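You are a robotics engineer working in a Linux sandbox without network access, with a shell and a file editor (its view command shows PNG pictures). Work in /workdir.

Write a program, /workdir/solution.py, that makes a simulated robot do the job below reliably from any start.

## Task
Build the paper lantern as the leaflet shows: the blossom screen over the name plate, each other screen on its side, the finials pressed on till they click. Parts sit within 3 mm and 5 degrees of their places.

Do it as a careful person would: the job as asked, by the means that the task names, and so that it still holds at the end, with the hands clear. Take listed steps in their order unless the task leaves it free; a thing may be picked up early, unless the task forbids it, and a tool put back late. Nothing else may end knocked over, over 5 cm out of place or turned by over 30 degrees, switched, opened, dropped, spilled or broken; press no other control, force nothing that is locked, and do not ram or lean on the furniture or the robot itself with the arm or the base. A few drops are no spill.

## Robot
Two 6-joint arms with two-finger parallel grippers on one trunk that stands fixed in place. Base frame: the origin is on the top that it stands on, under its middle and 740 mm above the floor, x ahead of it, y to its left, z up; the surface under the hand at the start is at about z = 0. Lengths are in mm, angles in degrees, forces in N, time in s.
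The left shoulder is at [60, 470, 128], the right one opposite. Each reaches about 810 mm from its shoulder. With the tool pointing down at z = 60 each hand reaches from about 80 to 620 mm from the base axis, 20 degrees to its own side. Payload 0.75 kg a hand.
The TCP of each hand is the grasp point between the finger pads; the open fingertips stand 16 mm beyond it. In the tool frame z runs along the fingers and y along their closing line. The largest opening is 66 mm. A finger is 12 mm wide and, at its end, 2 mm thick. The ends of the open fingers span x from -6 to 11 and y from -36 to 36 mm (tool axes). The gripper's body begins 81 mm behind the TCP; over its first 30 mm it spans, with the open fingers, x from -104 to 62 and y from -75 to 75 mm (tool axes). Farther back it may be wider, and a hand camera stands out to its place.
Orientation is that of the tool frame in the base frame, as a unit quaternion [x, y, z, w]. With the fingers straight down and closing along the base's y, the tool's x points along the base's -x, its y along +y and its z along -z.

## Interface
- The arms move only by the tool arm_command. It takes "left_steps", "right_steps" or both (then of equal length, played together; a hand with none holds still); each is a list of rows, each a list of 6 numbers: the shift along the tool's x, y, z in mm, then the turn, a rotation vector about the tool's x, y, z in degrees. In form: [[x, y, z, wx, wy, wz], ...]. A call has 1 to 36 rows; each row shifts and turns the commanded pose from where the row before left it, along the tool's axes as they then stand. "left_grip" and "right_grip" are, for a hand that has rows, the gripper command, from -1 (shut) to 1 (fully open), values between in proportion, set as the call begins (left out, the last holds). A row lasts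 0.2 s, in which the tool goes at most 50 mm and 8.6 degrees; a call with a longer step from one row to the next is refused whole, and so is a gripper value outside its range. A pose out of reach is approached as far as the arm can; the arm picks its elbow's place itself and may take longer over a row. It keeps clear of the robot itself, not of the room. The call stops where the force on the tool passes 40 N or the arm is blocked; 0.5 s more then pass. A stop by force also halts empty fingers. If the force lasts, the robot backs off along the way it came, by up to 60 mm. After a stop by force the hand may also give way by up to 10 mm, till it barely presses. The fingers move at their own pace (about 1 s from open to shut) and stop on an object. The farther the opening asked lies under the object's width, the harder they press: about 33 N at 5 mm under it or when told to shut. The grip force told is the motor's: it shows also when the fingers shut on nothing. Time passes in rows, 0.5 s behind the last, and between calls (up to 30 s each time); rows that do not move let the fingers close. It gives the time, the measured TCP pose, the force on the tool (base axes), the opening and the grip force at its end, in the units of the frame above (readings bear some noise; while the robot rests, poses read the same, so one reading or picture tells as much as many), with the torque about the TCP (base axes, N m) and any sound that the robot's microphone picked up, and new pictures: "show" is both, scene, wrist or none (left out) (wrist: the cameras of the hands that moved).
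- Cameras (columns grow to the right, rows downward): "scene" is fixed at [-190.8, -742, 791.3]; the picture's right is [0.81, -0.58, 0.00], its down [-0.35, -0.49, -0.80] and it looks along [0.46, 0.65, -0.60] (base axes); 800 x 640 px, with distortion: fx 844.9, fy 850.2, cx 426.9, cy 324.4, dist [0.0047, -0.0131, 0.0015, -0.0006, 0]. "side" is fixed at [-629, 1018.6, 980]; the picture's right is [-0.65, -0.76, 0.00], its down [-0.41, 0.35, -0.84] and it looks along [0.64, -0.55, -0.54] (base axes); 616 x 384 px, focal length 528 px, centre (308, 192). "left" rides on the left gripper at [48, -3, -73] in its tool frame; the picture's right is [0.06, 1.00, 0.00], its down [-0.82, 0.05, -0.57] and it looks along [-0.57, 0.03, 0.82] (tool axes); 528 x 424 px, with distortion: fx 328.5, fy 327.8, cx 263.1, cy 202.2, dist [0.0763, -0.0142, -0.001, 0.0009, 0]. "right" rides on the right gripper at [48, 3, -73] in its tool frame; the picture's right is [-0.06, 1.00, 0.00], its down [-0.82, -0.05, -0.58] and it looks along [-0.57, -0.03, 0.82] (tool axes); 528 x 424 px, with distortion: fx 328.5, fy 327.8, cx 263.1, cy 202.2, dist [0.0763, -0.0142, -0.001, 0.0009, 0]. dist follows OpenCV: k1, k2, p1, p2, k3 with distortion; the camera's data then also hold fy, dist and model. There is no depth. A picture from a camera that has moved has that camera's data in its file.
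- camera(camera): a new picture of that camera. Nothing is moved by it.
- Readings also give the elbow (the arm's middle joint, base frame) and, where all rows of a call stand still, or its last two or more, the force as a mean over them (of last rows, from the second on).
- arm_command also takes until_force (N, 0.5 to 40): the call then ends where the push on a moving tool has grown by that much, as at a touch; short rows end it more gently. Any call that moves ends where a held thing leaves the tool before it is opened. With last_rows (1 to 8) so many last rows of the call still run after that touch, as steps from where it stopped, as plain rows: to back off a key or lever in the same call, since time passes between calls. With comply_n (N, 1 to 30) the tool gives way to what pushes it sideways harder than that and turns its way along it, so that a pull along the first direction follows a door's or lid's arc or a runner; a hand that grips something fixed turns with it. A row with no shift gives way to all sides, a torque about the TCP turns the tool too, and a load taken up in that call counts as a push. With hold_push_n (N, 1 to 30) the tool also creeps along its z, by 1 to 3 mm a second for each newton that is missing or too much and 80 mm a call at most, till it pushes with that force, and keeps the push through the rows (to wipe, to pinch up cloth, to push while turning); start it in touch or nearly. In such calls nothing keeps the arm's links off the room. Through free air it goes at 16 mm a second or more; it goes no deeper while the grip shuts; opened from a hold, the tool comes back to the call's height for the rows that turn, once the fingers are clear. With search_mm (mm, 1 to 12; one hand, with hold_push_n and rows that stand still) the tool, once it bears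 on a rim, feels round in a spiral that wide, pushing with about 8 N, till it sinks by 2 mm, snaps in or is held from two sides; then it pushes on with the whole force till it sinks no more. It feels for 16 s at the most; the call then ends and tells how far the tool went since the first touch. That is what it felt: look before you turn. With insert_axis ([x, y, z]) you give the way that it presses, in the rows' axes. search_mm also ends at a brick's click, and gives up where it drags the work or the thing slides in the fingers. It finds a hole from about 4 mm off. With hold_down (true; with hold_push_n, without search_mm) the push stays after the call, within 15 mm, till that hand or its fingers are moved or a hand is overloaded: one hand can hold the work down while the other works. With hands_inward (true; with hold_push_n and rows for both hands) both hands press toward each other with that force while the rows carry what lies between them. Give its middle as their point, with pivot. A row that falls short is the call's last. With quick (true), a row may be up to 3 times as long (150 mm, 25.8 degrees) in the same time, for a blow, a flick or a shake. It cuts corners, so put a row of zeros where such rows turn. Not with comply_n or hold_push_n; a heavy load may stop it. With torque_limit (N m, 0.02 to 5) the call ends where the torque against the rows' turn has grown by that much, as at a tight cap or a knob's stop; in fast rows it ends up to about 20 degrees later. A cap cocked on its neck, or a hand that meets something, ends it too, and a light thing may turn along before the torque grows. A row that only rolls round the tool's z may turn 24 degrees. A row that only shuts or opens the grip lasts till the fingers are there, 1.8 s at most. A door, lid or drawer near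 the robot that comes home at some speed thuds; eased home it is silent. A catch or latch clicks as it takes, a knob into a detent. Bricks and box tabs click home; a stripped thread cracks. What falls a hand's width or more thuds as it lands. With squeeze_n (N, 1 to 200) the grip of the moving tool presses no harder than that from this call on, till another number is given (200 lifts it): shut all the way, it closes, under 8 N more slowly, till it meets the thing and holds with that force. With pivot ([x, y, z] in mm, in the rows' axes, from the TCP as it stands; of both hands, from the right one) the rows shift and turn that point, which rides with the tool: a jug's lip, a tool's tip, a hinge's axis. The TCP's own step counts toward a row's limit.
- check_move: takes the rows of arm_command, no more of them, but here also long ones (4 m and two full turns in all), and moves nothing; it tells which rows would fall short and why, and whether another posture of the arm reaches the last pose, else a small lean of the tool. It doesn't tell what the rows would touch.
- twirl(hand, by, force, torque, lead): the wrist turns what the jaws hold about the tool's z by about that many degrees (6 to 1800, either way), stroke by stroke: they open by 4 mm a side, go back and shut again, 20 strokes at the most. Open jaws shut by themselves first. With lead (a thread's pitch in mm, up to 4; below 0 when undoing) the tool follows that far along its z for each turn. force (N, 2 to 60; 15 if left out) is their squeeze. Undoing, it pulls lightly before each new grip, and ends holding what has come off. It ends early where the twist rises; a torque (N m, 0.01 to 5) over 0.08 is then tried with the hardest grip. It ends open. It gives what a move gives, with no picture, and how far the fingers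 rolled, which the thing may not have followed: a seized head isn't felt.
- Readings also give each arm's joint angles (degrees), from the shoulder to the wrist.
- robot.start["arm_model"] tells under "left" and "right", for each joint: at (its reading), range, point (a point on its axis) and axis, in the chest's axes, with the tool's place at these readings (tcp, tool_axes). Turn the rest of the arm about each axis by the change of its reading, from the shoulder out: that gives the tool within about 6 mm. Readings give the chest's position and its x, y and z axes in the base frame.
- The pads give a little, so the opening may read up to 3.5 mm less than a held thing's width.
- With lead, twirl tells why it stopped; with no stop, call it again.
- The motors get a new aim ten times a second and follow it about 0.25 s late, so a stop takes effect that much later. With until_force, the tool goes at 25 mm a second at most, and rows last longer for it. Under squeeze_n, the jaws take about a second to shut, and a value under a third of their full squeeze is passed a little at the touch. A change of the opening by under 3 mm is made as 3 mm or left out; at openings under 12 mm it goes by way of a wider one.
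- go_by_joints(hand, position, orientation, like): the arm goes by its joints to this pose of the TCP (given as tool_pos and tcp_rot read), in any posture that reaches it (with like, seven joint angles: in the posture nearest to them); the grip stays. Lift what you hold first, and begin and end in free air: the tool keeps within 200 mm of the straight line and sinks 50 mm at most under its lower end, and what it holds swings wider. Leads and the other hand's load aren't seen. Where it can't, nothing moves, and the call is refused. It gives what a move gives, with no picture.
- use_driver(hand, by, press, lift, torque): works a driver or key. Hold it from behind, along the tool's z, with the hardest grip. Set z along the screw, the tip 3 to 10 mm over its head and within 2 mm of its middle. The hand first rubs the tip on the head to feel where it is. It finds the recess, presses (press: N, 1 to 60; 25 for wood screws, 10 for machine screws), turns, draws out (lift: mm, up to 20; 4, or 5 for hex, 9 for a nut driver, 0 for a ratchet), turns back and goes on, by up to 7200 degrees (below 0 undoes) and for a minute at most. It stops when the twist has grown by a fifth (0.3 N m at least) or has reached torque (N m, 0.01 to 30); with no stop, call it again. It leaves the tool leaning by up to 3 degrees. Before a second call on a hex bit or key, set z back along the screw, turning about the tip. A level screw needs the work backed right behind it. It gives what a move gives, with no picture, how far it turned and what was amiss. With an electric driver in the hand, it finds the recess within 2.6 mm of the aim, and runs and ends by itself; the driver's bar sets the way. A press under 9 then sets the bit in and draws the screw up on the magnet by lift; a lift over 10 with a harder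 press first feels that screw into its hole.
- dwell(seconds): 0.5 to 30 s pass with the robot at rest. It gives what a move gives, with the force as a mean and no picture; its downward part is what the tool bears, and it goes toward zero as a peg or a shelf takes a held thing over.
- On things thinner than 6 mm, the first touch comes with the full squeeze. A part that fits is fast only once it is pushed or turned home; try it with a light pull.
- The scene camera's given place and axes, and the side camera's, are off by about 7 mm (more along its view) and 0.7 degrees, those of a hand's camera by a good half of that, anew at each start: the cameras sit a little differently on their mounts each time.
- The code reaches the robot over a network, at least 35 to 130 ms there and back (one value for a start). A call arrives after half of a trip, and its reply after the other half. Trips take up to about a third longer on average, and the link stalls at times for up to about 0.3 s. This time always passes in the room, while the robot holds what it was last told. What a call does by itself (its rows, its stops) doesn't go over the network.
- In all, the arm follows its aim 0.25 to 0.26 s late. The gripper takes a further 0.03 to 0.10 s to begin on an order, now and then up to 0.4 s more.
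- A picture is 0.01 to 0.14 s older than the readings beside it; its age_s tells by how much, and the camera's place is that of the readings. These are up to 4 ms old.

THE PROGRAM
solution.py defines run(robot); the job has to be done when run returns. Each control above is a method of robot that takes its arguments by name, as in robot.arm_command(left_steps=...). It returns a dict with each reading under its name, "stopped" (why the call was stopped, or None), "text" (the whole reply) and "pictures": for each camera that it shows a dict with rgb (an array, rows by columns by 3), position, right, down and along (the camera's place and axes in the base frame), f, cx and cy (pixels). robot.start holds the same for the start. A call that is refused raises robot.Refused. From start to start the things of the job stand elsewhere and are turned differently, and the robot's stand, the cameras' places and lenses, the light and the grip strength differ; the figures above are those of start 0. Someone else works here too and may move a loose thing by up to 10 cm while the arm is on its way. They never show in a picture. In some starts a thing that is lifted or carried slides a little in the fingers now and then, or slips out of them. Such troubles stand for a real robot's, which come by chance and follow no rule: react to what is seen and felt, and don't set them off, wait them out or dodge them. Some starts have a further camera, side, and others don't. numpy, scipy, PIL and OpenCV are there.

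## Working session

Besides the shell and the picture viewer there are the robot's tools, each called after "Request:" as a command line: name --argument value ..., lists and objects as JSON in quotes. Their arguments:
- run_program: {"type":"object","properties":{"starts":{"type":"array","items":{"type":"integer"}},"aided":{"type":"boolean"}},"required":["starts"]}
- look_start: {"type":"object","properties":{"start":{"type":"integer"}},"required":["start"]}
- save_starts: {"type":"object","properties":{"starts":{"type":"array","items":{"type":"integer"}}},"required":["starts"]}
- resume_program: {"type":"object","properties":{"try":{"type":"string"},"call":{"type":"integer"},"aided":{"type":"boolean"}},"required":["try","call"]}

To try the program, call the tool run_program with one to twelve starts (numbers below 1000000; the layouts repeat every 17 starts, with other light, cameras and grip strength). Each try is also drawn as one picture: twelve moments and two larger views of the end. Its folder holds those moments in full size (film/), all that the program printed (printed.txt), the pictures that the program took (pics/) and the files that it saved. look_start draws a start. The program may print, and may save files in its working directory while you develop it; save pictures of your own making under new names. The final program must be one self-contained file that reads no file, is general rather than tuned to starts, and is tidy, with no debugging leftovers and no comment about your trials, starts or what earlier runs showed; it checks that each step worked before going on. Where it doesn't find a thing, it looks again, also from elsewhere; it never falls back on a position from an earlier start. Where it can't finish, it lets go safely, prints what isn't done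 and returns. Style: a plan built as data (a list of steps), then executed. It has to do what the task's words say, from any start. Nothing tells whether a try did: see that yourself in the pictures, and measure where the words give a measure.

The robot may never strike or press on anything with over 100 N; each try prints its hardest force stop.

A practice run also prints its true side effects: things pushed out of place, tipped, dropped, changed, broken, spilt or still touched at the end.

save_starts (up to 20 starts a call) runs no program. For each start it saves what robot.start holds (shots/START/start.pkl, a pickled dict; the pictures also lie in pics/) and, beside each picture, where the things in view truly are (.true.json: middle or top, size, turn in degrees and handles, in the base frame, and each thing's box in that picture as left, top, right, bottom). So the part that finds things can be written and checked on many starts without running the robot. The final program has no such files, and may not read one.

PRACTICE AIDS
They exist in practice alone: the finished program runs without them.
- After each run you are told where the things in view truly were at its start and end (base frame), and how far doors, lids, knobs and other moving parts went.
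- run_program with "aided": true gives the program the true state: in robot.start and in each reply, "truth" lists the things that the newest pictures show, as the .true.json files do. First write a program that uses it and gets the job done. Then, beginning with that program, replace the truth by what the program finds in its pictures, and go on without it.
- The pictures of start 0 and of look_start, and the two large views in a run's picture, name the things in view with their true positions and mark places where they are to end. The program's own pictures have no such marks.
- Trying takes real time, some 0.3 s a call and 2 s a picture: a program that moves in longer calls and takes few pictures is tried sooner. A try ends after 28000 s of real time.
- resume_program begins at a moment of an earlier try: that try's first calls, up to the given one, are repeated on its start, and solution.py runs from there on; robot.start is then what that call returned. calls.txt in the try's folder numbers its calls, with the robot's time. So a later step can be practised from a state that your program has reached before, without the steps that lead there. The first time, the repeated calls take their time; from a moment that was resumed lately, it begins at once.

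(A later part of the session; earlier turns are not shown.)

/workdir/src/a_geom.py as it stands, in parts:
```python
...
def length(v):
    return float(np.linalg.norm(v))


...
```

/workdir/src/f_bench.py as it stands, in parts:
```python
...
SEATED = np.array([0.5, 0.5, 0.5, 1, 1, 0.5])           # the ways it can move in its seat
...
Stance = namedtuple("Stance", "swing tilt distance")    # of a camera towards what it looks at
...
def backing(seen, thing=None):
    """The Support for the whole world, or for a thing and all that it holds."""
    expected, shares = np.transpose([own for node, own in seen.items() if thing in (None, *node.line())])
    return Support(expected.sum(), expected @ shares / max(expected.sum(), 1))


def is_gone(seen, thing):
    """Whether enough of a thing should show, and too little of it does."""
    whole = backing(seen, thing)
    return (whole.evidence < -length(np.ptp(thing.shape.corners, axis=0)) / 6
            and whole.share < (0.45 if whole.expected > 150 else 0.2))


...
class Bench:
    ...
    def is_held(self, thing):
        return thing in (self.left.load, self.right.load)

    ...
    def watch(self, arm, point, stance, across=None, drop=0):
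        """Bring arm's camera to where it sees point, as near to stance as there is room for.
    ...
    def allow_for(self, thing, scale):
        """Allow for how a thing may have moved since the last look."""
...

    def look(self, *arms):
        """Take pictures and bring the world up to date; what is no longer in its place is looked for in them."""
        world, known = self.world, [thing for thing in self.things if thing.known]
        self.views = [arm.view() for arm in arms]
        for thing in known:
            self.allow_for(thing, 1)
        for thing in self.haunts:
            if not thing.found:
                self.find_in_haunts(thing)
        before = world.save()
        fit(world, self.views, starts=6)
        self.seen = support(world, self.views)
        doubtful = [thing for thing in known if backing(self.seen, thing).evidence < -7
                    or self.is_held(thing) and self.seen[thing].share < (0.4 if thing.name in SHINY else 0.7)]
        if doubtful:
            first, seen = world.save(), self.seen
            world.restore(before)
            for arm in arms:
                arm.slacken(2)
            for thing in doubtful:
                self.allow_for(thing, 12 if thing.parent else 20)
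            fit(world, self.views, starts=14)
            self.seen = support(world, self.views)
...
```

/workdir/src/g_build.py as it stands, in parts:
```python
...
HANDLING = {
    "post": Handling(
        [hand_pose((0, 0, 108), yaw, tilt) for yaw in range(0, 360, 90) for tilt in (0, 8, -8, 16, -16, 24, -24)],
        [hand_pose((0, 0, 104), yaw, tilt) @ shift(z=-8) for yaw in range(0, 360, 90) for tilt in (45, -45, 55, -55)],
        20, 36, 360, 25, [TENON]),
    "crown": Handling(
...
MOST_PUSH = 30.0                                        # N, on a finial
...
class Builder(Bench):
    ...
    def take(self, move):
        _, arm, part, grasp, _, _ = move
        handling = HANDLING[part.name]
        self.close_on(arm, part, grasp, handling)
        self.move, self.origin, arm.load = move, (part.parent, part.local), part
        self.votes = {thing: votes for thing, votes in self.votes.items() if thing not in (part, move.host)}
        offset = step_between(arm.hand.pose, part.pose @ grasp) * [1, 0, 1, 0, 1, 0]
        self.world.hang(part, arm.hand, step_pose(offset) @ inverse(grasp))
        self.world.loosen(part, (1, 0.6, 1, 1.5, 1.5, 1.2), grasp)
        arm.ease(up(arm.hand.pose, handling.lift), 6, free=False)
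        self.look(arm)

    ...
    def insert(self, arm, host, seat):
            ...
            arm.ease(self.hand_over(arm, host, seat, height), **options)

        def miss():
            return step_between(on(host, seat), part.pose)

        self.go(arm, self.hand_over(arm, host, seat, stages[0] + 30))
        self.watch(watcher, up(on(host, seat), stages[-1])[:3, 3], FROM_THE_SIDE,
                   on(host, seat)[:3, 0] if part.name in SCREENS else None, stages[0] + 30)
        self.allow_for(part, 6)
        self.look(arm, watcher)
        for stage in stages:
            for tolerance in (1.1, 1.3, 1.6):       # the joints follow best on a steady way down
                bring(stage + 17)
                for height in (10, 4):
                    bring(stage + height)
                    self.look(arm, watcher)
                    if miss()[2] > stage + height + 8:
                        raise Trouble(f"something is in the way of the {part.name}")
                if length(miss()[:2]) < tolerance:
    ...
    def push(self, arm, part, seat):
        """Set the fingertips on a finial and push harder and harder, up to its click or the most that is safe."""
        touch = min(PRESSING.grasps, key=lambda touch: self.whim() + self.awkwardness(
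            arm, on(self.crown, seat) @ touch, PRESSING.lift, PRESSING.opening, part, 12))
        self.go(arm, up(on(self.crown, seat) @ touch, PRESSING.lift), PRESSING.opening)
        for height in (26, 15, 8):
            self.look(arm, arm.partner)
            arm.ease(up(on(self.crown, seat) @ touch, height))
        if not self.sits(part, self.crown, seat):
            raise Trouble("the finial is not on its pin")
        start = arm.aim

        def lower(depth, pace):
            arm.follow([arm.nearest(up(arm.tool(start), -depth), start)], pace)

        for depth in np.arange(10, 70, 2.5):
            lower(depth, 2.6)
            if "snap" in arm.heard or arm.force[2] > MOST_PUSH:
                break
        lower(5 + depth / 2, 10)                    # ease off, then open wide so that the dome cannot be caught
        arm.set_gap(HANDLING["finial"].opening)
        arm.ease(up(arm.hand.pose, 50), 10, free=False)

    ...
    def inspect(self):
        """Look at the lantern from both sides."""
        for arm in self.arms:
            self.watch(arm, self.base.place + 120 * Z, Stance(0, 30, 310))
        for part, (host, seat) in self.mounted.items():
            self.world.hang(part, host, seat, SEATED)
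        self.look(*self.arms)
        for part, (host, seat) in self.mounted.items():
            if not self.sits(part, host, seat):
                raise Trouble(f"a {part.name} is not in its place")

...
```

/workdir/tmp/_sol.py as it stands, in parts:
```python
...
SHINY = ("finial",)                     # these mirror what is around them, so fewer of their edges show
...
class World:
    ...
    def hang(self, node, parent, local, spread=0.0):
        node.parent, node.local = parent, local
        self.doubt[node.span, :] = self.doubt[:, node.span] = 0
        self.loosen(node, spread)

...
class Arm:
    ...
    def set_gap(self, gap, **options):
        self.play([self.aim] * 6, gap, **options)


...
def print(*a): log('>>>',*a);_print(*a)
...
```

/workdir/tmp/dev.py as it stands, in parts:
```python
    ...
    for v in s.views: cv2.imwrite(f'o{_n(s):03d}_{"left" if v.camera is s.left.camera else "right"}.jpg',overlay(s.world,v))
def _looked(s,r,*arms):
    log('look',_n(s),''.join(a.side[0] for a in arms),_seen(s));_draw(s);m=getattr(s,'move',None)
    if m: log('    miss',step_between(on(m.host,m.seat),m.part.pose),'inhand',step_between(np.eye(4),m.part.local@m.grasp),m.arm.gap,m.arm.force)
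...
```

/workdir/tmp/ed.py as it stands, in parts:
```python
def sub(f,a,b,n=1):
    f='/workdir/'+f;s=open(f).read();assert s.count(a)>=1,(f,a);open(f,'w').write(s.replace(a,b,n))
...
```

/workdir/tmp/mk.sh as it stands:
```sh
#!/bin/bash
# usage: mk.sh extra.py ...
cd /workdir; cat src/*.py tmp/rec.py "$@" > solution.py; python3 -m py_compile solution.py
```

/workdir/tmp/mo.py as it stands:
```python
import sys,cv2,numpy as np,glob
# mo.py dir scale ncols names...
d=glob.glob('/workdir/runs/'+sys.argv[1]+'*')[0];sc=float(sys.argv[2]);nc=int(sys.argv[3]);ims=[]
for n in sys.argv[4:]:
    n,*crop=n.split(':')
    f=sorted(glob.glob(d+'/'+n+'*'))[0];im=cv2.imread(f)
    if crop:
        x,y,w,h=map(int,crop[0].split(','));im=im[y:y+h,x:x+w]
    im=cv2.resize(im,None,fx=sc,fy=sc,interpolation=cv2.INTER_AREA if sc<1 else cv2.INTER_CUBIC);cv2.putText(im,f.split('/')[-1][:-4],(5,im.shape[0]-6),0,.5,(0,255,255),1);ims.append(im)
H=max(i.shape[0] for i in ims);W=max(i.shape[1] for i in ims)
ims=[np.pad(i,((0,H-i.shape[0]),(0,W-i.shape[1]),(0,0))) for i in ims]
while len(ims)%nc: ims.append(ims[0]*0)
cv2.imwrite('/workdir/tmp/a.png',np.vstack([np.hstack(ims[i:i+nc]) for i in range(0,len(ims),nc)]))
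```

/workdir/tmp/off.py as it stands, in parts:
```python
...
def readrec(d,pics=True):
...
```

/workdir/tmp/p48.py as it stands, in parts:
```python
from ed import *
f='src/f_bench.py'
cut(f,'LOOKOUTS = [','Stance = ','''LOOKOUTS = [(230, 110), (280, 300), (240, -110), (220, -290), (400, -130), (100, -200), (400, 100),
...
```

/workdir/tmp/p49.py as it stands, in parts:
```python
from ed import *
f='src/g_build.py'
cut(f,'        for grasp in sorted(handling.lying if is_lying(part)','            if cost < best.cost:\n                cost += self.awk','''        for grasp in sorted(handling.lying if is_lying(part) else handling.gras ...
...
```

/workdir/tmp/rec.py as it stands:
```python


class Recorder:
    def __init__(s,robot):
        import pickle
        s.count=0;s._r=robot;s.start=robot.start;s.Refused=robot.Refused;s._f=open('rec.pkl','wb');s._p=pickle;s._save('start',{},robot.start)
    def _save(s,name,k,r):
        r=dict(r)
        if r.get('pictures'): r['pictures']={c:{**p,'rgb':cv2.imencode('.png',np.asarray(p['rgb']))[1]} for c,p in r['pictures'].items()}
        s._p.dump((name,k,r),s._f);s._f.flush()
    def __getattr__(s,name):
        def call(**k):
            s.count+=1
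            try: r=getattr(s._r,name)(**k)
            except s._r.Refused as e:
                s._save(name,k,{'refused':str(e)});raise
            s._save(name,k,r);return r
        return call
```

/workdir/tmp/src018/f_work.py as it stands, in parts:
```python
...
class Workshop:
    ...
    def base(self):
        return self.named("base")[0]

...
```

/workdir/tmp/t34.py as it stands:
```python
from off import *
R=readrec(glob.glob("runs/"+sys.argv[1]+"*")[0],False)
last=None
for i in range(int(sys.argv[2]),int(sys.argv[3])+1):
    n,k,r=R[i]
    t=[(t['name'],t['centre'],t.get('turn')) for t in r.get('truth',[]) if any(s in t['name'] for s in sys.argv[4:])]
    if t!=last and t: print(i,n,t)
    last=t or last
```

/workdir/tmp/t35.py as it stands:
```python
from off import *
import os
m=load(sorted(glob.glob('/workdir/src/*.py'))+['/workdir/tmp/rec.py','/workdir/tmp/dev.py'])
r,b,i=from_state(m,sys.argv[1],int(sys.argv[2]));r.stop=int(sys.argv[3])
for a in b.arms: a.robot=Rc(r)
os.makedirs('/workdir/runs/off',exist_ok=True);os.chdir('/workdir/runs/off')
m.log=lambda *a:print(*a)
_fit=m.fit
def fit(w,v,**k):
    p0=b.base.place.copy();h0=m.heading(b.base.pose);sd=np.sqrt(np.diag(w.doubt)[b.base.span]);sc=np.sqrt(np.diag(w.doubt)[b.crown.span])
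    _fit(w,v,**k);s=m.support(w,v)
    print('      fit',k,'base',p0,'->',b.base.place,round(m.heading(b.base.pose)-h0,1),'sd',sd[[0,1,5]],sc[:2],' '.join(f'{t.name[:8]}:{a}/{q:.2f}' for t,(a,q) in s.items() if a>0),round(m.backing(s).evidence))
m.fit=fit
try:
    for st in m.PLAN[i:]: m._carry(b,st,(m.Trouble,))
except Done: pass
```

```bash
cd /workdir && grep -n -A200 "check the lantern" runs/033_start131/log.txt | grep -v "   bear\|   match\|SITS.* True" | cut -c1-250 | head -40; grep -h -A100 "=====.*check the lantern" runs/0[23]*/log.txt | grep "SITS" | awk '{n=NF; print $2, $(n-1), $n}' | awk '{e=$2*(2*$3-1)+0.15*$2+5; if (e<12) print}' | sort | uniq -c | head -50
```

```text
501:===== 765 23 check the lantern 213
502-watch left True [197.08  73.72 120.  ] [145.77 230.52 270.74] 29
503-watch right True [197.08  73.72 120.  ] [157.17 -89.32 260.37] 29
504-look 769 lr base:83/0.88 snowflak:68/1.00 leaf scr:10/1.00 bamboo s:98/0.91 post:41/0.24 post:88/0.77 post:80/0.90 post:15/0.93 crown:540/0.93 finial:48/0.88 finial:56/0.93 finial:41/0.88 finial:56/0.80
506-SITS post False [-0.05 -0.02  0.    0.09 -0.22  0.06] 41 0.24
507:>>> check the lantern: a post is not in its place
508-watch left True [197.23  74.31 120.  ] [145.04 231.1  268.93] 29
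509-watch right True [197.23  74.31 120.  ] [156.61 -91.84 258.84] 29
510-look 775 lr base:96/0.91 snowflak:79/1.00 leaf scr:10/1.00 bamboo s:104/0.90 post:46/0.35 post:106/0.80 post:80/0.93 post:16/0.88 crown:566/0.93 finial:48/0.90 finial:54/0.93 finial:40/0.93 finial:55/0.80
512-SITS post False [-0.17 -0.01 -0.    0.11 -0.21  0.08] 46 0.35
513:>>> check the lantern: a post is not in its place
514-watch left True [197.28  74.24 120.  ] [144.67 231.26 269.28] 29
515-watch right True [197.28  74.24 120.  ] [156.11 -92.01 257.31] 29
516-look 781 lr base:96/0.88 snowflak:75/0.97 leaf scr:13/1.00 bamboo s:111/0.90 post:46/0.28 post:96/0.77 post:79/0.94 post:15/1.00 crown:547/0.93 finial:47/0.89 finial:56/0.89 finial:39/0.95 finial:57/0.82
518-SITS post False [-0.14 -0.02  0.    0.1  -0.26  0.08] 46 0.28
519:>>> check the lantern: a post is not in its place
520-watch left True [197.3  74.2 120. ] [258.64 230.23 271.4 ] 30
521-watch right True [197.3  74.2 120. ] [155.93 -91.81 261.23] 29
522-look 787 lr base:120/0.74 screen r:34/0.91 snowflak:63/1.00 leaf scr:35/1.00 blossom :14/1.00 bamboo s:113/0.88 post:84/0.40 post:64/0.64 post:100/0.79 post:60/0.77 crown:569/0.89 finial:51/0.88 finial:54/0.89 finial:40/0.90 finial:42/0.74
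536-===== 787 -1 draw the hands clear 223
537->>> The lantern is built.
      1 blue 0.03 0.24]
      1 crown 0. ]
      1 finial -0.01 0.42]
      1 finial -0.39 0.04]
      1 finial -0.74 0.12]
      1 finial 0.45 -0.05]
      1 green -0. ]
      1 pink -1.6 0.41]
      3 pink 0 0.0
      1 pink 1 0.0
      1 pink 7 0.57
      1 post -0.04 0.36]
      1 post -0.05 0.03]
      1 post -0.09 -0.77]
      1 post 0.2 -0.24]
      1 post 23 0.48
      1 post 26 0.54
      1 post 41 0.24
      1 post 46 0.28
      1 post 46 0.35
      1 post 84 0.4
      4 red 0 0.0
      1 red 0.15 -0.11]
      2 red 1 1.0
      1 red 10 0.5
      1 red 3 1.0
      1 red 4 0.0
      1 red 6 1.0
```

```bash
cd /workdir && cat > tmp/t36.py <<'E'
from off import *
for d in sorted(glob.glob('/workdir/runs/'+sys.argv[1]+'*')):
    try: R=readrec(d,False)
    except Exception: continue
    for i,(n,k,r) in enumerate(R):
        if r.get('stopped') and 'left the tool' in r['stopped']:
            print(d[-12:],i,r['stopped'][:40])
            for j in range(i-2,i+2):
                n,k,r=R[j]
                if n=='arm_command': print('    ',j,k.get('left_grip'),np.round([s[2] for s in k.get('left_steps',[])],1),r['left_tool_pos'],r['left_ft_force'],r['left_finger_gap'],r['left_grasp_force'],r.get('heard'))
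E
python3 tmp/t36.py 033 | cut -c1-170
```

```text
033_start130 655 stopped in row 1 (left hand): the held t
     653 None [2.5 0. ] [186.1, -15.1, 203.7] [1.6, -5.2, 10.6] 13.0 3.5 None
     654 None [2.5 0. ] [186.2, -15.2, 203.6] [1.7, -4.6, 10.2] 12.8 7.0 None
     655 None [2.5 0. ] [186.0, -14.6, 204.6] [-0.3, 1.7, 1.1] 11.8 3.2 None
     656 -0.33939393939393936 [0. 0. 0. 0. 0. 0.] [185.9, -14.3, 204.7] [0.0, 1.8, -0.7] 21.8 0.2 None
033_start130 681 stopped in row 3 (left hand): the held t
     679 None [2.5 0. ] [188.0, -14.2, 203.3] [-1.1, 1.5, 14.7] 12.9 6.9 None
     680 None [2.5 0. ] [188.1, -14.6, 202.6] [0.5, -2.4, 18.2] 12.9 6.3 snap
     681 None [-6.2 -6.2  0. ] [187.4, -13.5, 203.9] [-0.4, 0.6, 4.4] 10.3 3.9 None
     682 -0.3848484848484848 [0. 0. 0. 0. 0. 0.] [187.4, -13.5, 203.9] [0.7, -0.3, 0.8] 20.4 0.0 None
033_start131 534 stopped in row 2 (left hand): the held t
     532 None [2.5 2.5 2.5 2.5 0. ] [123.7, 127.2, 204.8] [-0.1, -0.6, 11.3] 12.7 3.2 None
     533 None [2.5 0. ] [124.1, 126.7, 204.6] [1.2, -1.5, 14.6] 12.9 3.5 None
     534 None [2.5 0. ] [125.3, 126.4, 210.0] [0.5, -1.1, 4.2] 12.0 0.0 snap
     535 -0.33333333333333337 [0. 0. 0. 0. 0. 0.] [125.5, 126.4, 210.4] [0.2, -0.1, 2.3] 21.9 0.1 None
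033_start131 607 stopped in row 2 (left hand): the held t
     605 None [2.5 0. ] [146.5, 7.0, 206.2] [0.8, -3.3, 14.2] 12.9 4.2 None
     606 None [2.5 0. ] [146.8, 6.8, 205.9] [0.6, -1.3, 14.5] 13.1 5.0 None
     607 None [2.5 0. ] [147.0, 7.8, 205.6] [0.9, 0.7, 4.5] 12.7 3.6 snap
     608 -0.31212121212121213 [0. 0. 0. 0. 0. 0.] [147.0, 7.8, 205.6] [-0.1, -0.1, -0.9] 22.8 0.1 None
033_start131 677 stopped in row 2 (left hand): the held t
     675 None [2.5 0. ] [265.4, 23.9, 205.2] [1.5, -5.2, 7.3] 12.4 2.5 None
     676 None [2.5 0. ] [265.5, 23.8, 205.1] [1.8, -5.6, 8.9] 12.9 3.8 None
     677 None [2.5 0. ] [265.9, 23.7, 205.6] [1.9, -4.0, 6.2] 12.0 2.9 None
     678 -0.33333333333333337 [0. 0. 0. 0. 0. 0.] [265.4, 25.0, 205.8] [-2.3, 3.6, -2.1] 21.9 0.0 None
033_start136 642 stopped in row 3 (left hand): the held t
     640 None [2.5 0. ] [220.9, 18.0, 198.4] [1.3, -1.7, 16.2] 13.5 6.2 None
     641 None [2.5 0. ] [221.0, 17.4, 198.0] [1.1, -1.7, 17.0] 13.7 6.6 snap
     642 None [-5.6 -5.6  0. ] [220.7, 20.1, 199.0] [1.2, -2.3, 5.6] 11.8 3.7 None
     643 -0.33939393939393936 [0. 0. 0. 0. 0. 0.] [221.1, 20.2, 199.0] [0.1, -0.1, -0.5] 21.8 0.0 None
```

```bash
cd /workdir && python3 tmp/t34.py 033_start130 50 120 "post" | grep -v "^$" | cut -c1-330 | head -5; python3 tmp/mo.py 033_start130 0.5 3 o058_left o060_left o065_left o074_left o076_left o078_left; cat src/e_find.py
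```

```text
50 camera [('grooved post', [185.0, 292.0, 81.0], None), ('grooved post', [245.0, 292.0, 81.0], None), ('grooved post', [185.0, 237.0, 81.0], None), ('grooved post', [243.0, 238.0, 104.0], None)]
51 arm_command [('grooved post', [185.0, 292.0, 81.0], None), ('grooved post', [245.0, 292.0, 81.0], None), ('grooved post', [185.0, 237.0, 81.0], None), ('grooved post', [284.0, 129.0, 204.0], None)]
52 arm_command [('grooved post', [185.0, 292.0, 81.0], None), ('grooved post', [245.0, 292.0, 81.0], None), ('grooved post', [185.0, 237.0, 81.0], None), ('grooved post', [284.0, 129.0, 109.0], None)]
118 arm_command [('grooved post', [185.0, 292.0, 81.0], None), ('grooved post', [246.0, 292.0, 81.0], None), ('grooved post', [185.0, 237.0, 81.0], None), ('grooved post', [284.0, 129.0, 109.0], None)]
119 arm_command [('grooved post', [185.0, 292.0, 81.0], None), ('grooved post', [245.0, 293.0, 103.0], None), ('grooved post', [185.0, 237.0, 81.0], None), ('grooved post', [284.0, 129.0, 109.0], None)]


# ---------------------------------------------------------------- finding things by their colours

TABLE, HIDDEN = MATERIALS.index("table"), MATERIALS.index("black")
WORKSPACE = np.array([(-40, -480), (600, 480)])         # corners of the part of the table that is searched
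SIGHT = 520.0                                           # things farther off are too small to be told for sure
RAILS = [MATERIALS.index(colour) for colour in SCREENS.values()]

AGREEMENT = np.where(np.eye(len(MATERIALS)), 1, -0.4)   # of the material seen (row) with the one expected (column)
AGREEMENT[np.ix_(RAILS, RAILS)] = 1                     # the screens may stand in any order
AGREEMENT[MATERIALS.index("walnut"), MATERIALS.index("pine")] = 0.3     # pine in the shade
AGREEMENT[TABLE], AGREEMENT[HIDDEN] = -1, 0


def materials_in(view):
    """The material that each pixel looks like; the robot's black parts count as HIDDEN."""
    tones = tone(view.rgb)
    plain = (np.abs(tones[..., 1:]).max(2) < 0.2) & (tones[..., 0] > np.median(tones[..., 0]) - 0.3)
    tones -= np.median(tones[plain] if plain.any() else tones[0], 0)
    return np.square((tones[..., None, :] - TONES) * np.float32([0.2, 1, 1])).sum(3).argmin(2)


def unexplained(world, view):
    """The materials in a picture, HIDDEN where a known thing accounts for them."""
    labels = materials_in(view)
    covers = np.zeros((len(MATERIALS), *labels.shape), np.uint8)
    for _, node in world.shown():
        for solid in node.shape.solids:
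            flat, depth = view.flatten(apply(node.pose, solid.corners))
            if depth.min() > 10:
                outline = cv2.convexHull(np.round(view.pixels(flat)).astype(np.int32))
                cv2.fillConvexPoly(covers[solid.material], outline, 1)
                cv2.polylines(covers[solid.material], [outline], True, 1, 5)
    covers[TABLE] = 0
    return np.where(np.take_along_axis(covers, labels[None], 0)[0], HIDDEN, labels)


def template(world, thing, dice, count=200):
    """Points just inside the edges of a thing and of what stands on it, in its axes, and their materials."""
    points, materials = [], []
    for node in world.nodes:
        if thing in node.line():
            rows = node.shape.edges
            points.append(apply(inverse(thing.pose) @ node.pose, rows[:, :3] - 0.6 * (rows[:, 6:9] + rows[:, 9:12])))
            materials.append(rows[:, 14].astype(int))
    chosen = dice.integers(sum(map(len, points)), size=count)
    return np.vstack(points)[chosen], np.concatenate(materials)[chosen]


def labels_at(view, labels, points):
    """The material seen in the direction of each point."""
    flat, depth = view.flatten(points)
    pixels = view.pixels(flat)
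    u, v = np.moveaxis(np.clip(np.round(pixels), 0, view.size - 1).astype(int), -1, 0)
    return np.where(view.inside(pixels, 0) & (depth > 10), labels[v, u], HIDDEN)


def ground(world, places):
    """The height of the table, or of the base or rack that covers it, at these places."""
    heights = np.zeros(len(places))
    for _, node in world.shown():
        if node.name in ("base", "post rack", "screen rack"):
            corner = node.shape.corners.max(0)[:2]
            covered = (np.abs((places - node.place[:2]) @ node.pose[:2, :2]) < corner).all(1)
            heights[covered] = node.shape.solids[0].corners[:, 2].max()
    return heights


def best_match(world, view, labels, points, materials, dice):
    """How well (up to 1) a template, resting as given, suits the picture's colours at best, and its pose then."""
    def placed(guesses):
        x, y, yaw = guesses.T[:, :, None]
        cos, sin = np.cos(yaw), np.sin(yaw)
        return np.stack([x + cos * points[:, 0] - sin * points[:, 1], y + sin * points[:, 0] + cos * points[:, 1],
                         ground(world, guesses[:, :2])[:, None] + points[:, 2]], -1)

    main = np.bincount(materials).argmax()
    pixels = np.argwhere(labels == main)[:, ::-1]
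    rays, eye = view.rays(pixels), view.camera.place
    spots = eye[:2] + rays[:, :2] * eye[2] / np.maximum(-rays[:, 2:], 1e-3)
    near = np.hypot(np.linalg.norm(spots - eye[:2], axis=1), eye[2]) < SIGHT
    rays = rays[near & ((spots > WORKSPACE[0]) & (spots < WORKSPACE[1])).all(1)]
    if len(rays) < 30:
        return -1.0, None
    rays, anchors = dice.choice(rays, 3000), dice.choice(points[materials == main], 3000)
    yaw = dice.uniform(0, 2 * np.pi, 3000)
    drop = eye[2] - anchors[:, 2] - dice.choice([0, 0, BASE_TOP], 3000)
    lever = (anchors[:, 0] + 1j * anchors[:, 1]) * np.exp(1j * yaw)
    guesses = np.c_[eye[:2] - rays[:, :2] * (drop / rays[:, 2])[:, None] - np.c_[lever.real, lever.imag], yaw]
    size = np.linalg.norm(points[:, :2], axis=1).max()
    for share in (0.15, 0.1, 0.06, 0.04, 0.02, 0.0):
        scores = AGREEMENT[labels_at(view, labels, placed(guesses)), materials].mean(1)
        best = guesses[np.argsort(-scores)[:40]]
        guesses = np.vstack([best, np.repeat(best, 15, 0) + dice.normal(0, share, (600, 3)) * [size, size, 1.3]])
    place = np.r_[best[0, :2], ground(world, best[:1, :2])]
    return scores.max() * (length(place - eye) < SIGHT), pose(place) @ turn(Z, np.degrees(best[0, 2]))


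def quarter_votes(world, view, thing):
    """How much the picture speaks for thing's marks being where they would be after 0 to 3 quarter turns."""
    marks = MARKS[thing.name]
    lines = [[np.linspace(mark.start, mark.end, 8) + side * mark.aside for side in (-1, 0, 1)] for mark in marks]
    points = np.array([apply(thing.pose @ turn(Z, 90 * quarter), lines) for quarter in range(4)])
    flat, depth = view.flatten(points.reshape(-1, 3))
    pixels = view.pixels(flat)
    clear = view.inside(pixels) & (depth > 10) & (cast(world, view.camera, flat).depth > depth - 1.5)
    pixels, clear = pixels.reshape(4, len(marks), 3, 8, 2), clear.reshape(4, len(marks), 3, 8).all(2)
    clear &= np.linalg.norm(pixels[:, :, 0] - pixels[:, :, 2], axis=-1) > 8
    votes = np.zeros(4)
    for quarter, k in np.argwhere(clear.sum(2) > 3):
        left, middle, right = tone(np.maximum(view.read(pixels[quarter, k]), 0))[:, clear[quarter, k]] @ marks[k].tone
        votes[quarter] += np.clip(np.median(middle - np.maximum(left, right)), 0, 0.6) - 0.15
    return votes
```

View /workdir/tmp/a.png

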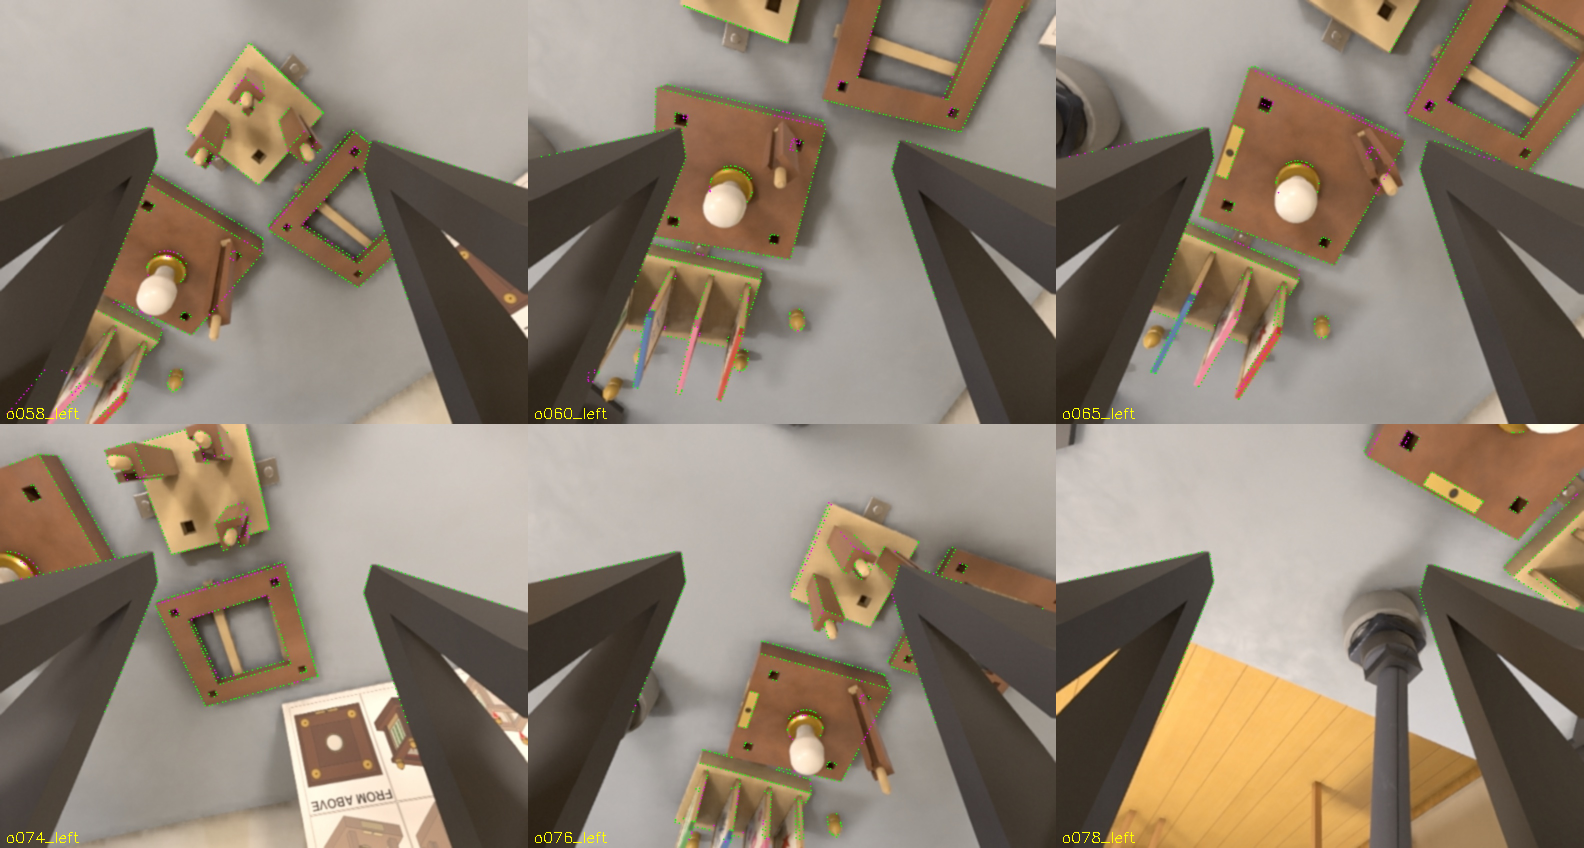

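```bash
cd /workdir && cat tmp/ed.py; sed -n 1,30p src/a_geom.py; grep -n "class Shape" -A32 src/a_geom.py
```

```text
def sub(f,a,b,n=1):
    f='/workdir/'+f;s=open(f).read();assert s.count(a)>=1,(f,a);open(f,'w').write(s.replace(a,b,n))
def cut(f,a,b,new):
    f='/workdir/'+f;s=open(f).read();i=s.index(a);j=s.index(b,i) if b else len(s);open(f,'w').write(s[:i]+new+s[j:])
"""Builds the paper lantern: four posts, four screens, the crown and four finials, in the leaflet's order.

The arms' readings are some millimetres and degrees off, so one tree of frames holds both the arms' joints and
the things on the table, with their common uncertainty. Things are first found by their colours; from then on
every picture of a hand's camera corrects the tree, by fitting the edges of the parts' shapes to it. The left hand
builds; the right hand watches each insertion from the side and passes on the finials that lie on its side.
The job itself is the list PLAN at the end of this file.
"""
import itertools
from collections import namedtuple

import cv2
import numpy as np
from scipy.optimize import lsq_linear
from scipy.spatial import ConvexHull
from scipy.spatial.distance import cdist
from scipy.spatial.transform import Rotation

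# ---------------------------------------------------------------- poses (4 x 4, mm)

X, Y, Z = np.eye(3)
FINGERS_DOWN = np.diag([-1.0, 1.0, -1.0])


def pose(place=(0, 0, 0), axes=None):
    T = np.eye(4)
    T[:3, 3] = place
    if axes is not None:
        T[:3, :3] = axes
    return T
136:class Shape:
137-    """A union of solids, with points along the edges that a camera can see."""
138-
139-    def __init__(self, solids):
140-        self.solids = solids
141-        kept = []
142-        for solid in (s for s in solids if s.traced):
143-            rows = np.array(list(solid.edge_samples(1.5)))
144-            points, across = rows[:, :3], 0.1 * (rows[:, 6:9] - rows[:, 9:12])
145-            for other in solids:
146-                if other is not solid and other.material == solid.material:
147-                    rows[np.minimum(other.distance(points + across), other.distance(points - across)) < 0, 12] = 0
148-            kept.append(rows[rows[:, 12] > 0])
149-        self.edges = np.vstack(kept) if kept else np.zeros((0, 15))
150-        self.corners = np.vstack([s.corners for s in solids])
151-        self.middle = (self.corners.min(0) + self.corners.max(0)) / 2
152-
153-
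154-def box(xs, ys, zs, material, traced=True):
155-    return Solid(list(itertools.product(xs, ys, zs)), material, traced)
156-
157-
158-def about(middle, size):
159-    return middle - size / 2, middle + size / 2
160-
161-
162-def slab(xs, ys, zs, holes, material):
163-    """A box with upright rectangular holes (x range, y range), as a list of boxes."""
164-    cuts = sorted({*xs, *(x for hole in holes for x in hole[0])})
165-    boxes = []
166-    for x0, x1 in zip(cuts, cuts[1:]):
167-        gaps = sorted(y for hx, hy in holes if hx[0] < (x0 + x1) / 2 < hx[1] for y in hy)
168-        stops = [ys[0], *gaps, ys[1]]
```

```bash
cd /workdir && cp -r src tmp/src033 && cat > tmp/p34.py <<'E'
from ed import *
sub('src/a_geom.py','from collections import namedtuple\n','from collections import namedtuple\nfrom contextlib import suppress\n')
sub('src/a_geom.py','''        self.middle = (self.corners.min(0) + self.corners.max(0)) / 2
''','''        self.middle = (self.corners.min(0) + self.corners.max(0)) / 2
        self.size = length(np.ptp(self.corners, axis=0))
''')
sub('src/f_bench.py','''    return (whole.evidence < -length(np.ptp(thing.shape.corners, axis=0)) / 6
            and whole.share < (0.45 if whole.expected > 150 else 0.2))
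''','''    return whole.evidence < -thing.shape.size / 6 and whole.share < (0.45 if whole.expected > 150 else 0.2)
''')
sub('src/f_bench.py','''    def look(self, *arms):
        """Take pictures and bring the world up to date; what is no longer in its place is looked for in them."""
''','''    def is_doubtful(self, thing, suspect):
        """Whether the last look calls a thing's place into question; a sliver of a free-standing one does not."""
        whole = backing(self.seen, thing)
        if self.is_held(thing) and whole.share < (0.4 if thing.name in SHINY else 0.7):
            return True
        return (whole.evidence < -7 or thing is suspect) and (thing.parent or whole.expected > thing.shape.size / 5)

    def look(self, *arms, suspect=None):
        """Take pictures and bring the world up to date; what is no longer in its place is looked for in them.

        What is doubtful, and the suspect in any case, is fitted once more with room to have moved.
        """
''')
sub('src/f_bench.py','''        doubtful = [thing for thing in known if backing(self.seen, thing).evidence < -7
                    or self.is_held(thing) and self.seen[thing].share < (0.4 if thing.name in SHINY else 0.7)]
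''','''        doubtful = [thing for thing in known if self.is_doubtful(thing, suspect)]
''')
sub('src/g_build.py','''        self.move, self.origin, arm.load = move, (part.parent, part.local), part
''','''        self.move, self.origin, self.haunts, arm.load = move, (part.parent, part.local), {}, part
''')
sub('src/g_build.py','''        self.allow_for(part, 6)
        self.look(arm, watcher)
''','''        self.allow_for(part, 6)
        self.look(arm, watcher, suspect=self.base)
''')
sub('src/g_build.py','''        for depth in np.arange(10, 70, 2.5):
            lower(depth, 2.6)
            if "snap" in arm.heard or arm.force[2] > MOST_PUSH:
                break
        lower(5 + depth / 2, 10)                    # ease off, then open wide so that the dome cannot be caught
        arm.set_gap(HANDLING["finial"].opening)
''','''        with suppress(Trouble):                     # the arm may stop by itself as the finial gives way
            for depth in np.arange(10, 70, 2.5):
                lower(depth, 2.6)
                if "snap" in arm.heard or arm.force[2] > MOST_PUSH:
                    break
            lower(5 + depth / 2, 10)
        arm.set_gap(HANDLING["finial"].opening)     # wide, so that the dome cannot be caught
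''')
sub('src/g_build.py','''        """Look at the lantern from both sides."""
        for arm in self.arms:
            self.watch(arm, self.base.place + 120 * Z, Stance(0, 30, 310))
''','''        """Look at the lantern from both sides, and from others after a setback."""
        for arm in self.arms:
            self.watch(arm, self.base.place + 120 * Z, Stance((0, 40, -40)[self.setbacks % 3], 30, 310))
''')
sub('src/g_build.py','''            self.world.hang(part, host, seat, SEATED)
        self.look(*self.arms)
''','''            self.world.hang(part, host, seat, SEATED)
        self.look(*self.arms, suspect=self.base)
''')
E
cd tmp && python3 p34.py && cd .. && sed -i 's/def _looked(s,r,\*arms):/def _looked(s,r,*arms,**k):/' tmp/dev.py && python3 tmp/t35.py 033_start133 608 660 | grep -v "   bear\|   match" | cut -c1-130 | tail -22
echo ---- without the sliver rule; sed -i 's|thing.shape.size / 5)|thing.shape.size / 500)|' src/f_bench.py;  python3 tmp/t35.py 033_start133 608 660 | grep -v "   bear\|   match" | cut -c1-200 | tail -12;  sed -i 's|thing.shape.size / 500)|thing.shape.size / 5)|' src/f_bench.py; grep -n "size / 5" src/f_bench.py
```

```text
      fit {'starts': 14} base [223.59 115.38  -0.  ] -> [223.74 115.58  -0.  ] -0.1 sd [0.56 0.61 0.28] [0.45 0.45] finger:59/0.97
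look 637 r base:6/1.00 screen r:257/0.88 post:7/0.14 crown:14/0.07 finial:16/0.69
MOVE 637 finial left 8.9 from [366.06  -4.23   0.  ] tilt 0 to [266.41  39.47 155.47]
      fit {'starts': 6} base [223.76 115.6   -0.  ] -> [223.76 115.6   -0.  ] 0.0 sd [0.57 0.59 0.32] [0.17 0.16] finger:66/1.00 f
look 640 l screen r:67/0.61 finial:55/0.87
      fit {'starts': 6} base [223.76 115.6   -0.  ] -> [223.76 115.61  -0.  ] 0.0 sd [0.64 0.66 0.37] [0.17 0.16] finger:66/1.00 f
look 642 l screen r:36/0.75 finial:67/0.91
  closed 646 [ 0.81  0.78  2.6  -0.43  0.3  -0.32] 20.5
      fit {'starts': 6} base [223.76 115.61  -0.  ] -> [223.75 115.61  -0.  ] -0.0 sd [0.71 0.72 0.41] [0.18 0.17] finger:48/0.98 
look 648 l screen r:49/0.47 finial:83/0.51
    miss [ -82.36  -74.4  -132.52   -0.42   -0.55   37.11] inhand [-1.52 -0.02 -2.84 -0.07  0.02  0.02] 20.5 [ 0.1 -1.  -2.1]
watch right True [266.4   39.48 166.47] [ 211.75 -135.76  277.22] 39
      fit {'starts': 6} base [223.75 115.61  -0.  ] -> [223.27 115.69  -0.  ] 0.2 sd [0.77 0.78 0.45] [0.18 0.17] finger:59/0.98 f
      fit {'starts': 14} base [223.75 115.61  -0.  ] -> [223.26 115.66  -0.  ] 0.2 sd [6.05 6.05 3.63] [0.18 0.17] finger:61/0.98 
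look 652 lr base:17/1.00 screen r:239/0.91 snowflak:22/0.95 bamboo s:72/0.94 post:48/0.94 post:41/0.83 crown:333/0.94 finial:29/0.
    miss [ -6.73 -14.16  35.38  -0.18  -0.37   2.22] inhand [-1.47  0.05 -2.55 -0.03 -0.48  0.06] 20.5 [ 2.7 -5.1  2.2]
      fit {'starts': 6} base [223.27 115.69  -0.  ] -> [223.24 115.62  -0.  ] -0.0 sd [0.47 0.56 0.26] [0.17 0.16] finger:64/0.95 
look 656 lr base:17/1.00 screen r:237/0.91 snowflak:21/0.95 bamboo s:72/0.93 post:48/0.94 post:43/0.58 crown:353/0.93 finial:29/0.
    miss [-6.79 -6.97 18.96 -0.09 -0.36  0.08] inhand [-1.57  0.1  -2.32  0.07 -0.37  0.14] 20.5 [ 3.  -5.5  1. ]
      fit {'starts': 6} base [223.24 115.62  -0.  ] -> [223.14 115.69  -0.  ] 0.0 sd [0.47 0.55 0.25] [0.17 0.16] finger:61/0.97 f
look 659 lr base:17/1.00 screen r:225/0.89 snowflak:23/0.91 bamboo s:72/0.94 post:48/0.77 post:41/0.68 crown:344/0.92 finial:29/0.
    miss [-7.18 -7.   14.59 -0.04 -0.11 -0.27] inhand [-1.53  0.12 -2.4   0.11 -0.4   0.23] 20.5 [ 3.1 -5.3  2.6]
---- without the sliver rule
    miss [ -79.18  -58.95 -131.99   -0.56   -0.17   35.08] inhand [-1.4   0.03 -2.93 -0.01 -0.23  0.02] 20.5 [ 0.1 -1.  -2.1]
watch right True [280.5   39.94 166.3 ] [ 211.74 -135.78  277.24] 39
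      fit {'starts': 6} base [235.01 114.55  -0.  ] -> [235.61 112.3   -0.  ] -1.1 sd [0.99 0.86 0.52] [0.46 0.39] finger:62/0.98 finger:69/0.94 finger:41/0.95 finger:60/1.00 base:1/1.00 screen r:242/
      fit {'starts': 14} base [235.01 114.55  -0.  ] -> [223.3  115.54  -0.  ] -1.7 sd [6.08 6.06 3.64] [0.46 0.39] finger:61/0.98 finger:68/0.96 finger:42/0.98 finger:60/1.00 base:18/1.00 screen r:24
look 652 lr base:18/1.00 screen r:242/0.90 snowflak:22/1.00 bamboo s:72/0.94 post:48/0.94 post:39/0.82 crown:328/0.94 finial:29/0.69 finial:98/0.65
    miss [ -6.78 -14.12  35.37  -0.07  -0.34   2.18] inhand [-1.47  0.07 -2.51  0.07 -0.56  0.08] 20.5 [ 2.7 -5.1  2.2]
      fit {'starts': 6} base [223.3  115.54  -0.  ] -> [223.31 115.45  -0.  ] -0.1 sd [0.6  0.78 0.37] [0.34 0.29] finger:64/0.95 finger:62/0.90 finger:41/0.98 finger:60/1.00 base:17/1.00 screen r:238
look 656 lr base:17/1.00 screen r:238/0.91 snowflak:22/0.95 bamboo s:72/0.92 post:48/0.71 post:40/0.57 crown:348/0.93 finial:29/0.59 finial:98/0.59
    miss [-6.79 -6.96 18.97 -0.01 -0.33  0.06] inhand [-1.56  0.11 -2.31  0.13 -0.41  0.15] 20.5 [ 3.  -5.5  1. ]
      fit {'starts': 6} base [223.31 115.45  -0.  ] -> [223.2 115.5  -0. ] 0.0 sd [0.55 0.66 0.34] [0.32 0.28] finger:61/0.97 finger:63/0.90 finger:40/0.97 finger:60/1.00 base:17/1.00 screen r:225/0.8
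look 659 lr base:17/1.00 screen r:225/0.89 snowflak:22/0.95 bamboo s:72/0.94 post:47/0.79 post:39/0.69 crown:343/0.92 finial:29/0.62 finial:98/0.67
    miss [-7.18 -7.   14.59  0.04 -0.04 -0.28] inhand [-1.53  0.13 -2.39  0.17 -0.45  0.24] 20.5 [ 3.1 -5.3  2.6]
176:        return (whole.evidence < -7 or thing is suspect) and (thing.parent or whole.expected > thing.shape.size / 5)
```

```bash
cd /workdir && tmp/mk.sh tmp/dev.py && cp solution.py tmp/sol034.py && awk 'length>120' src/*.py | wc -l
```

```text
0
```

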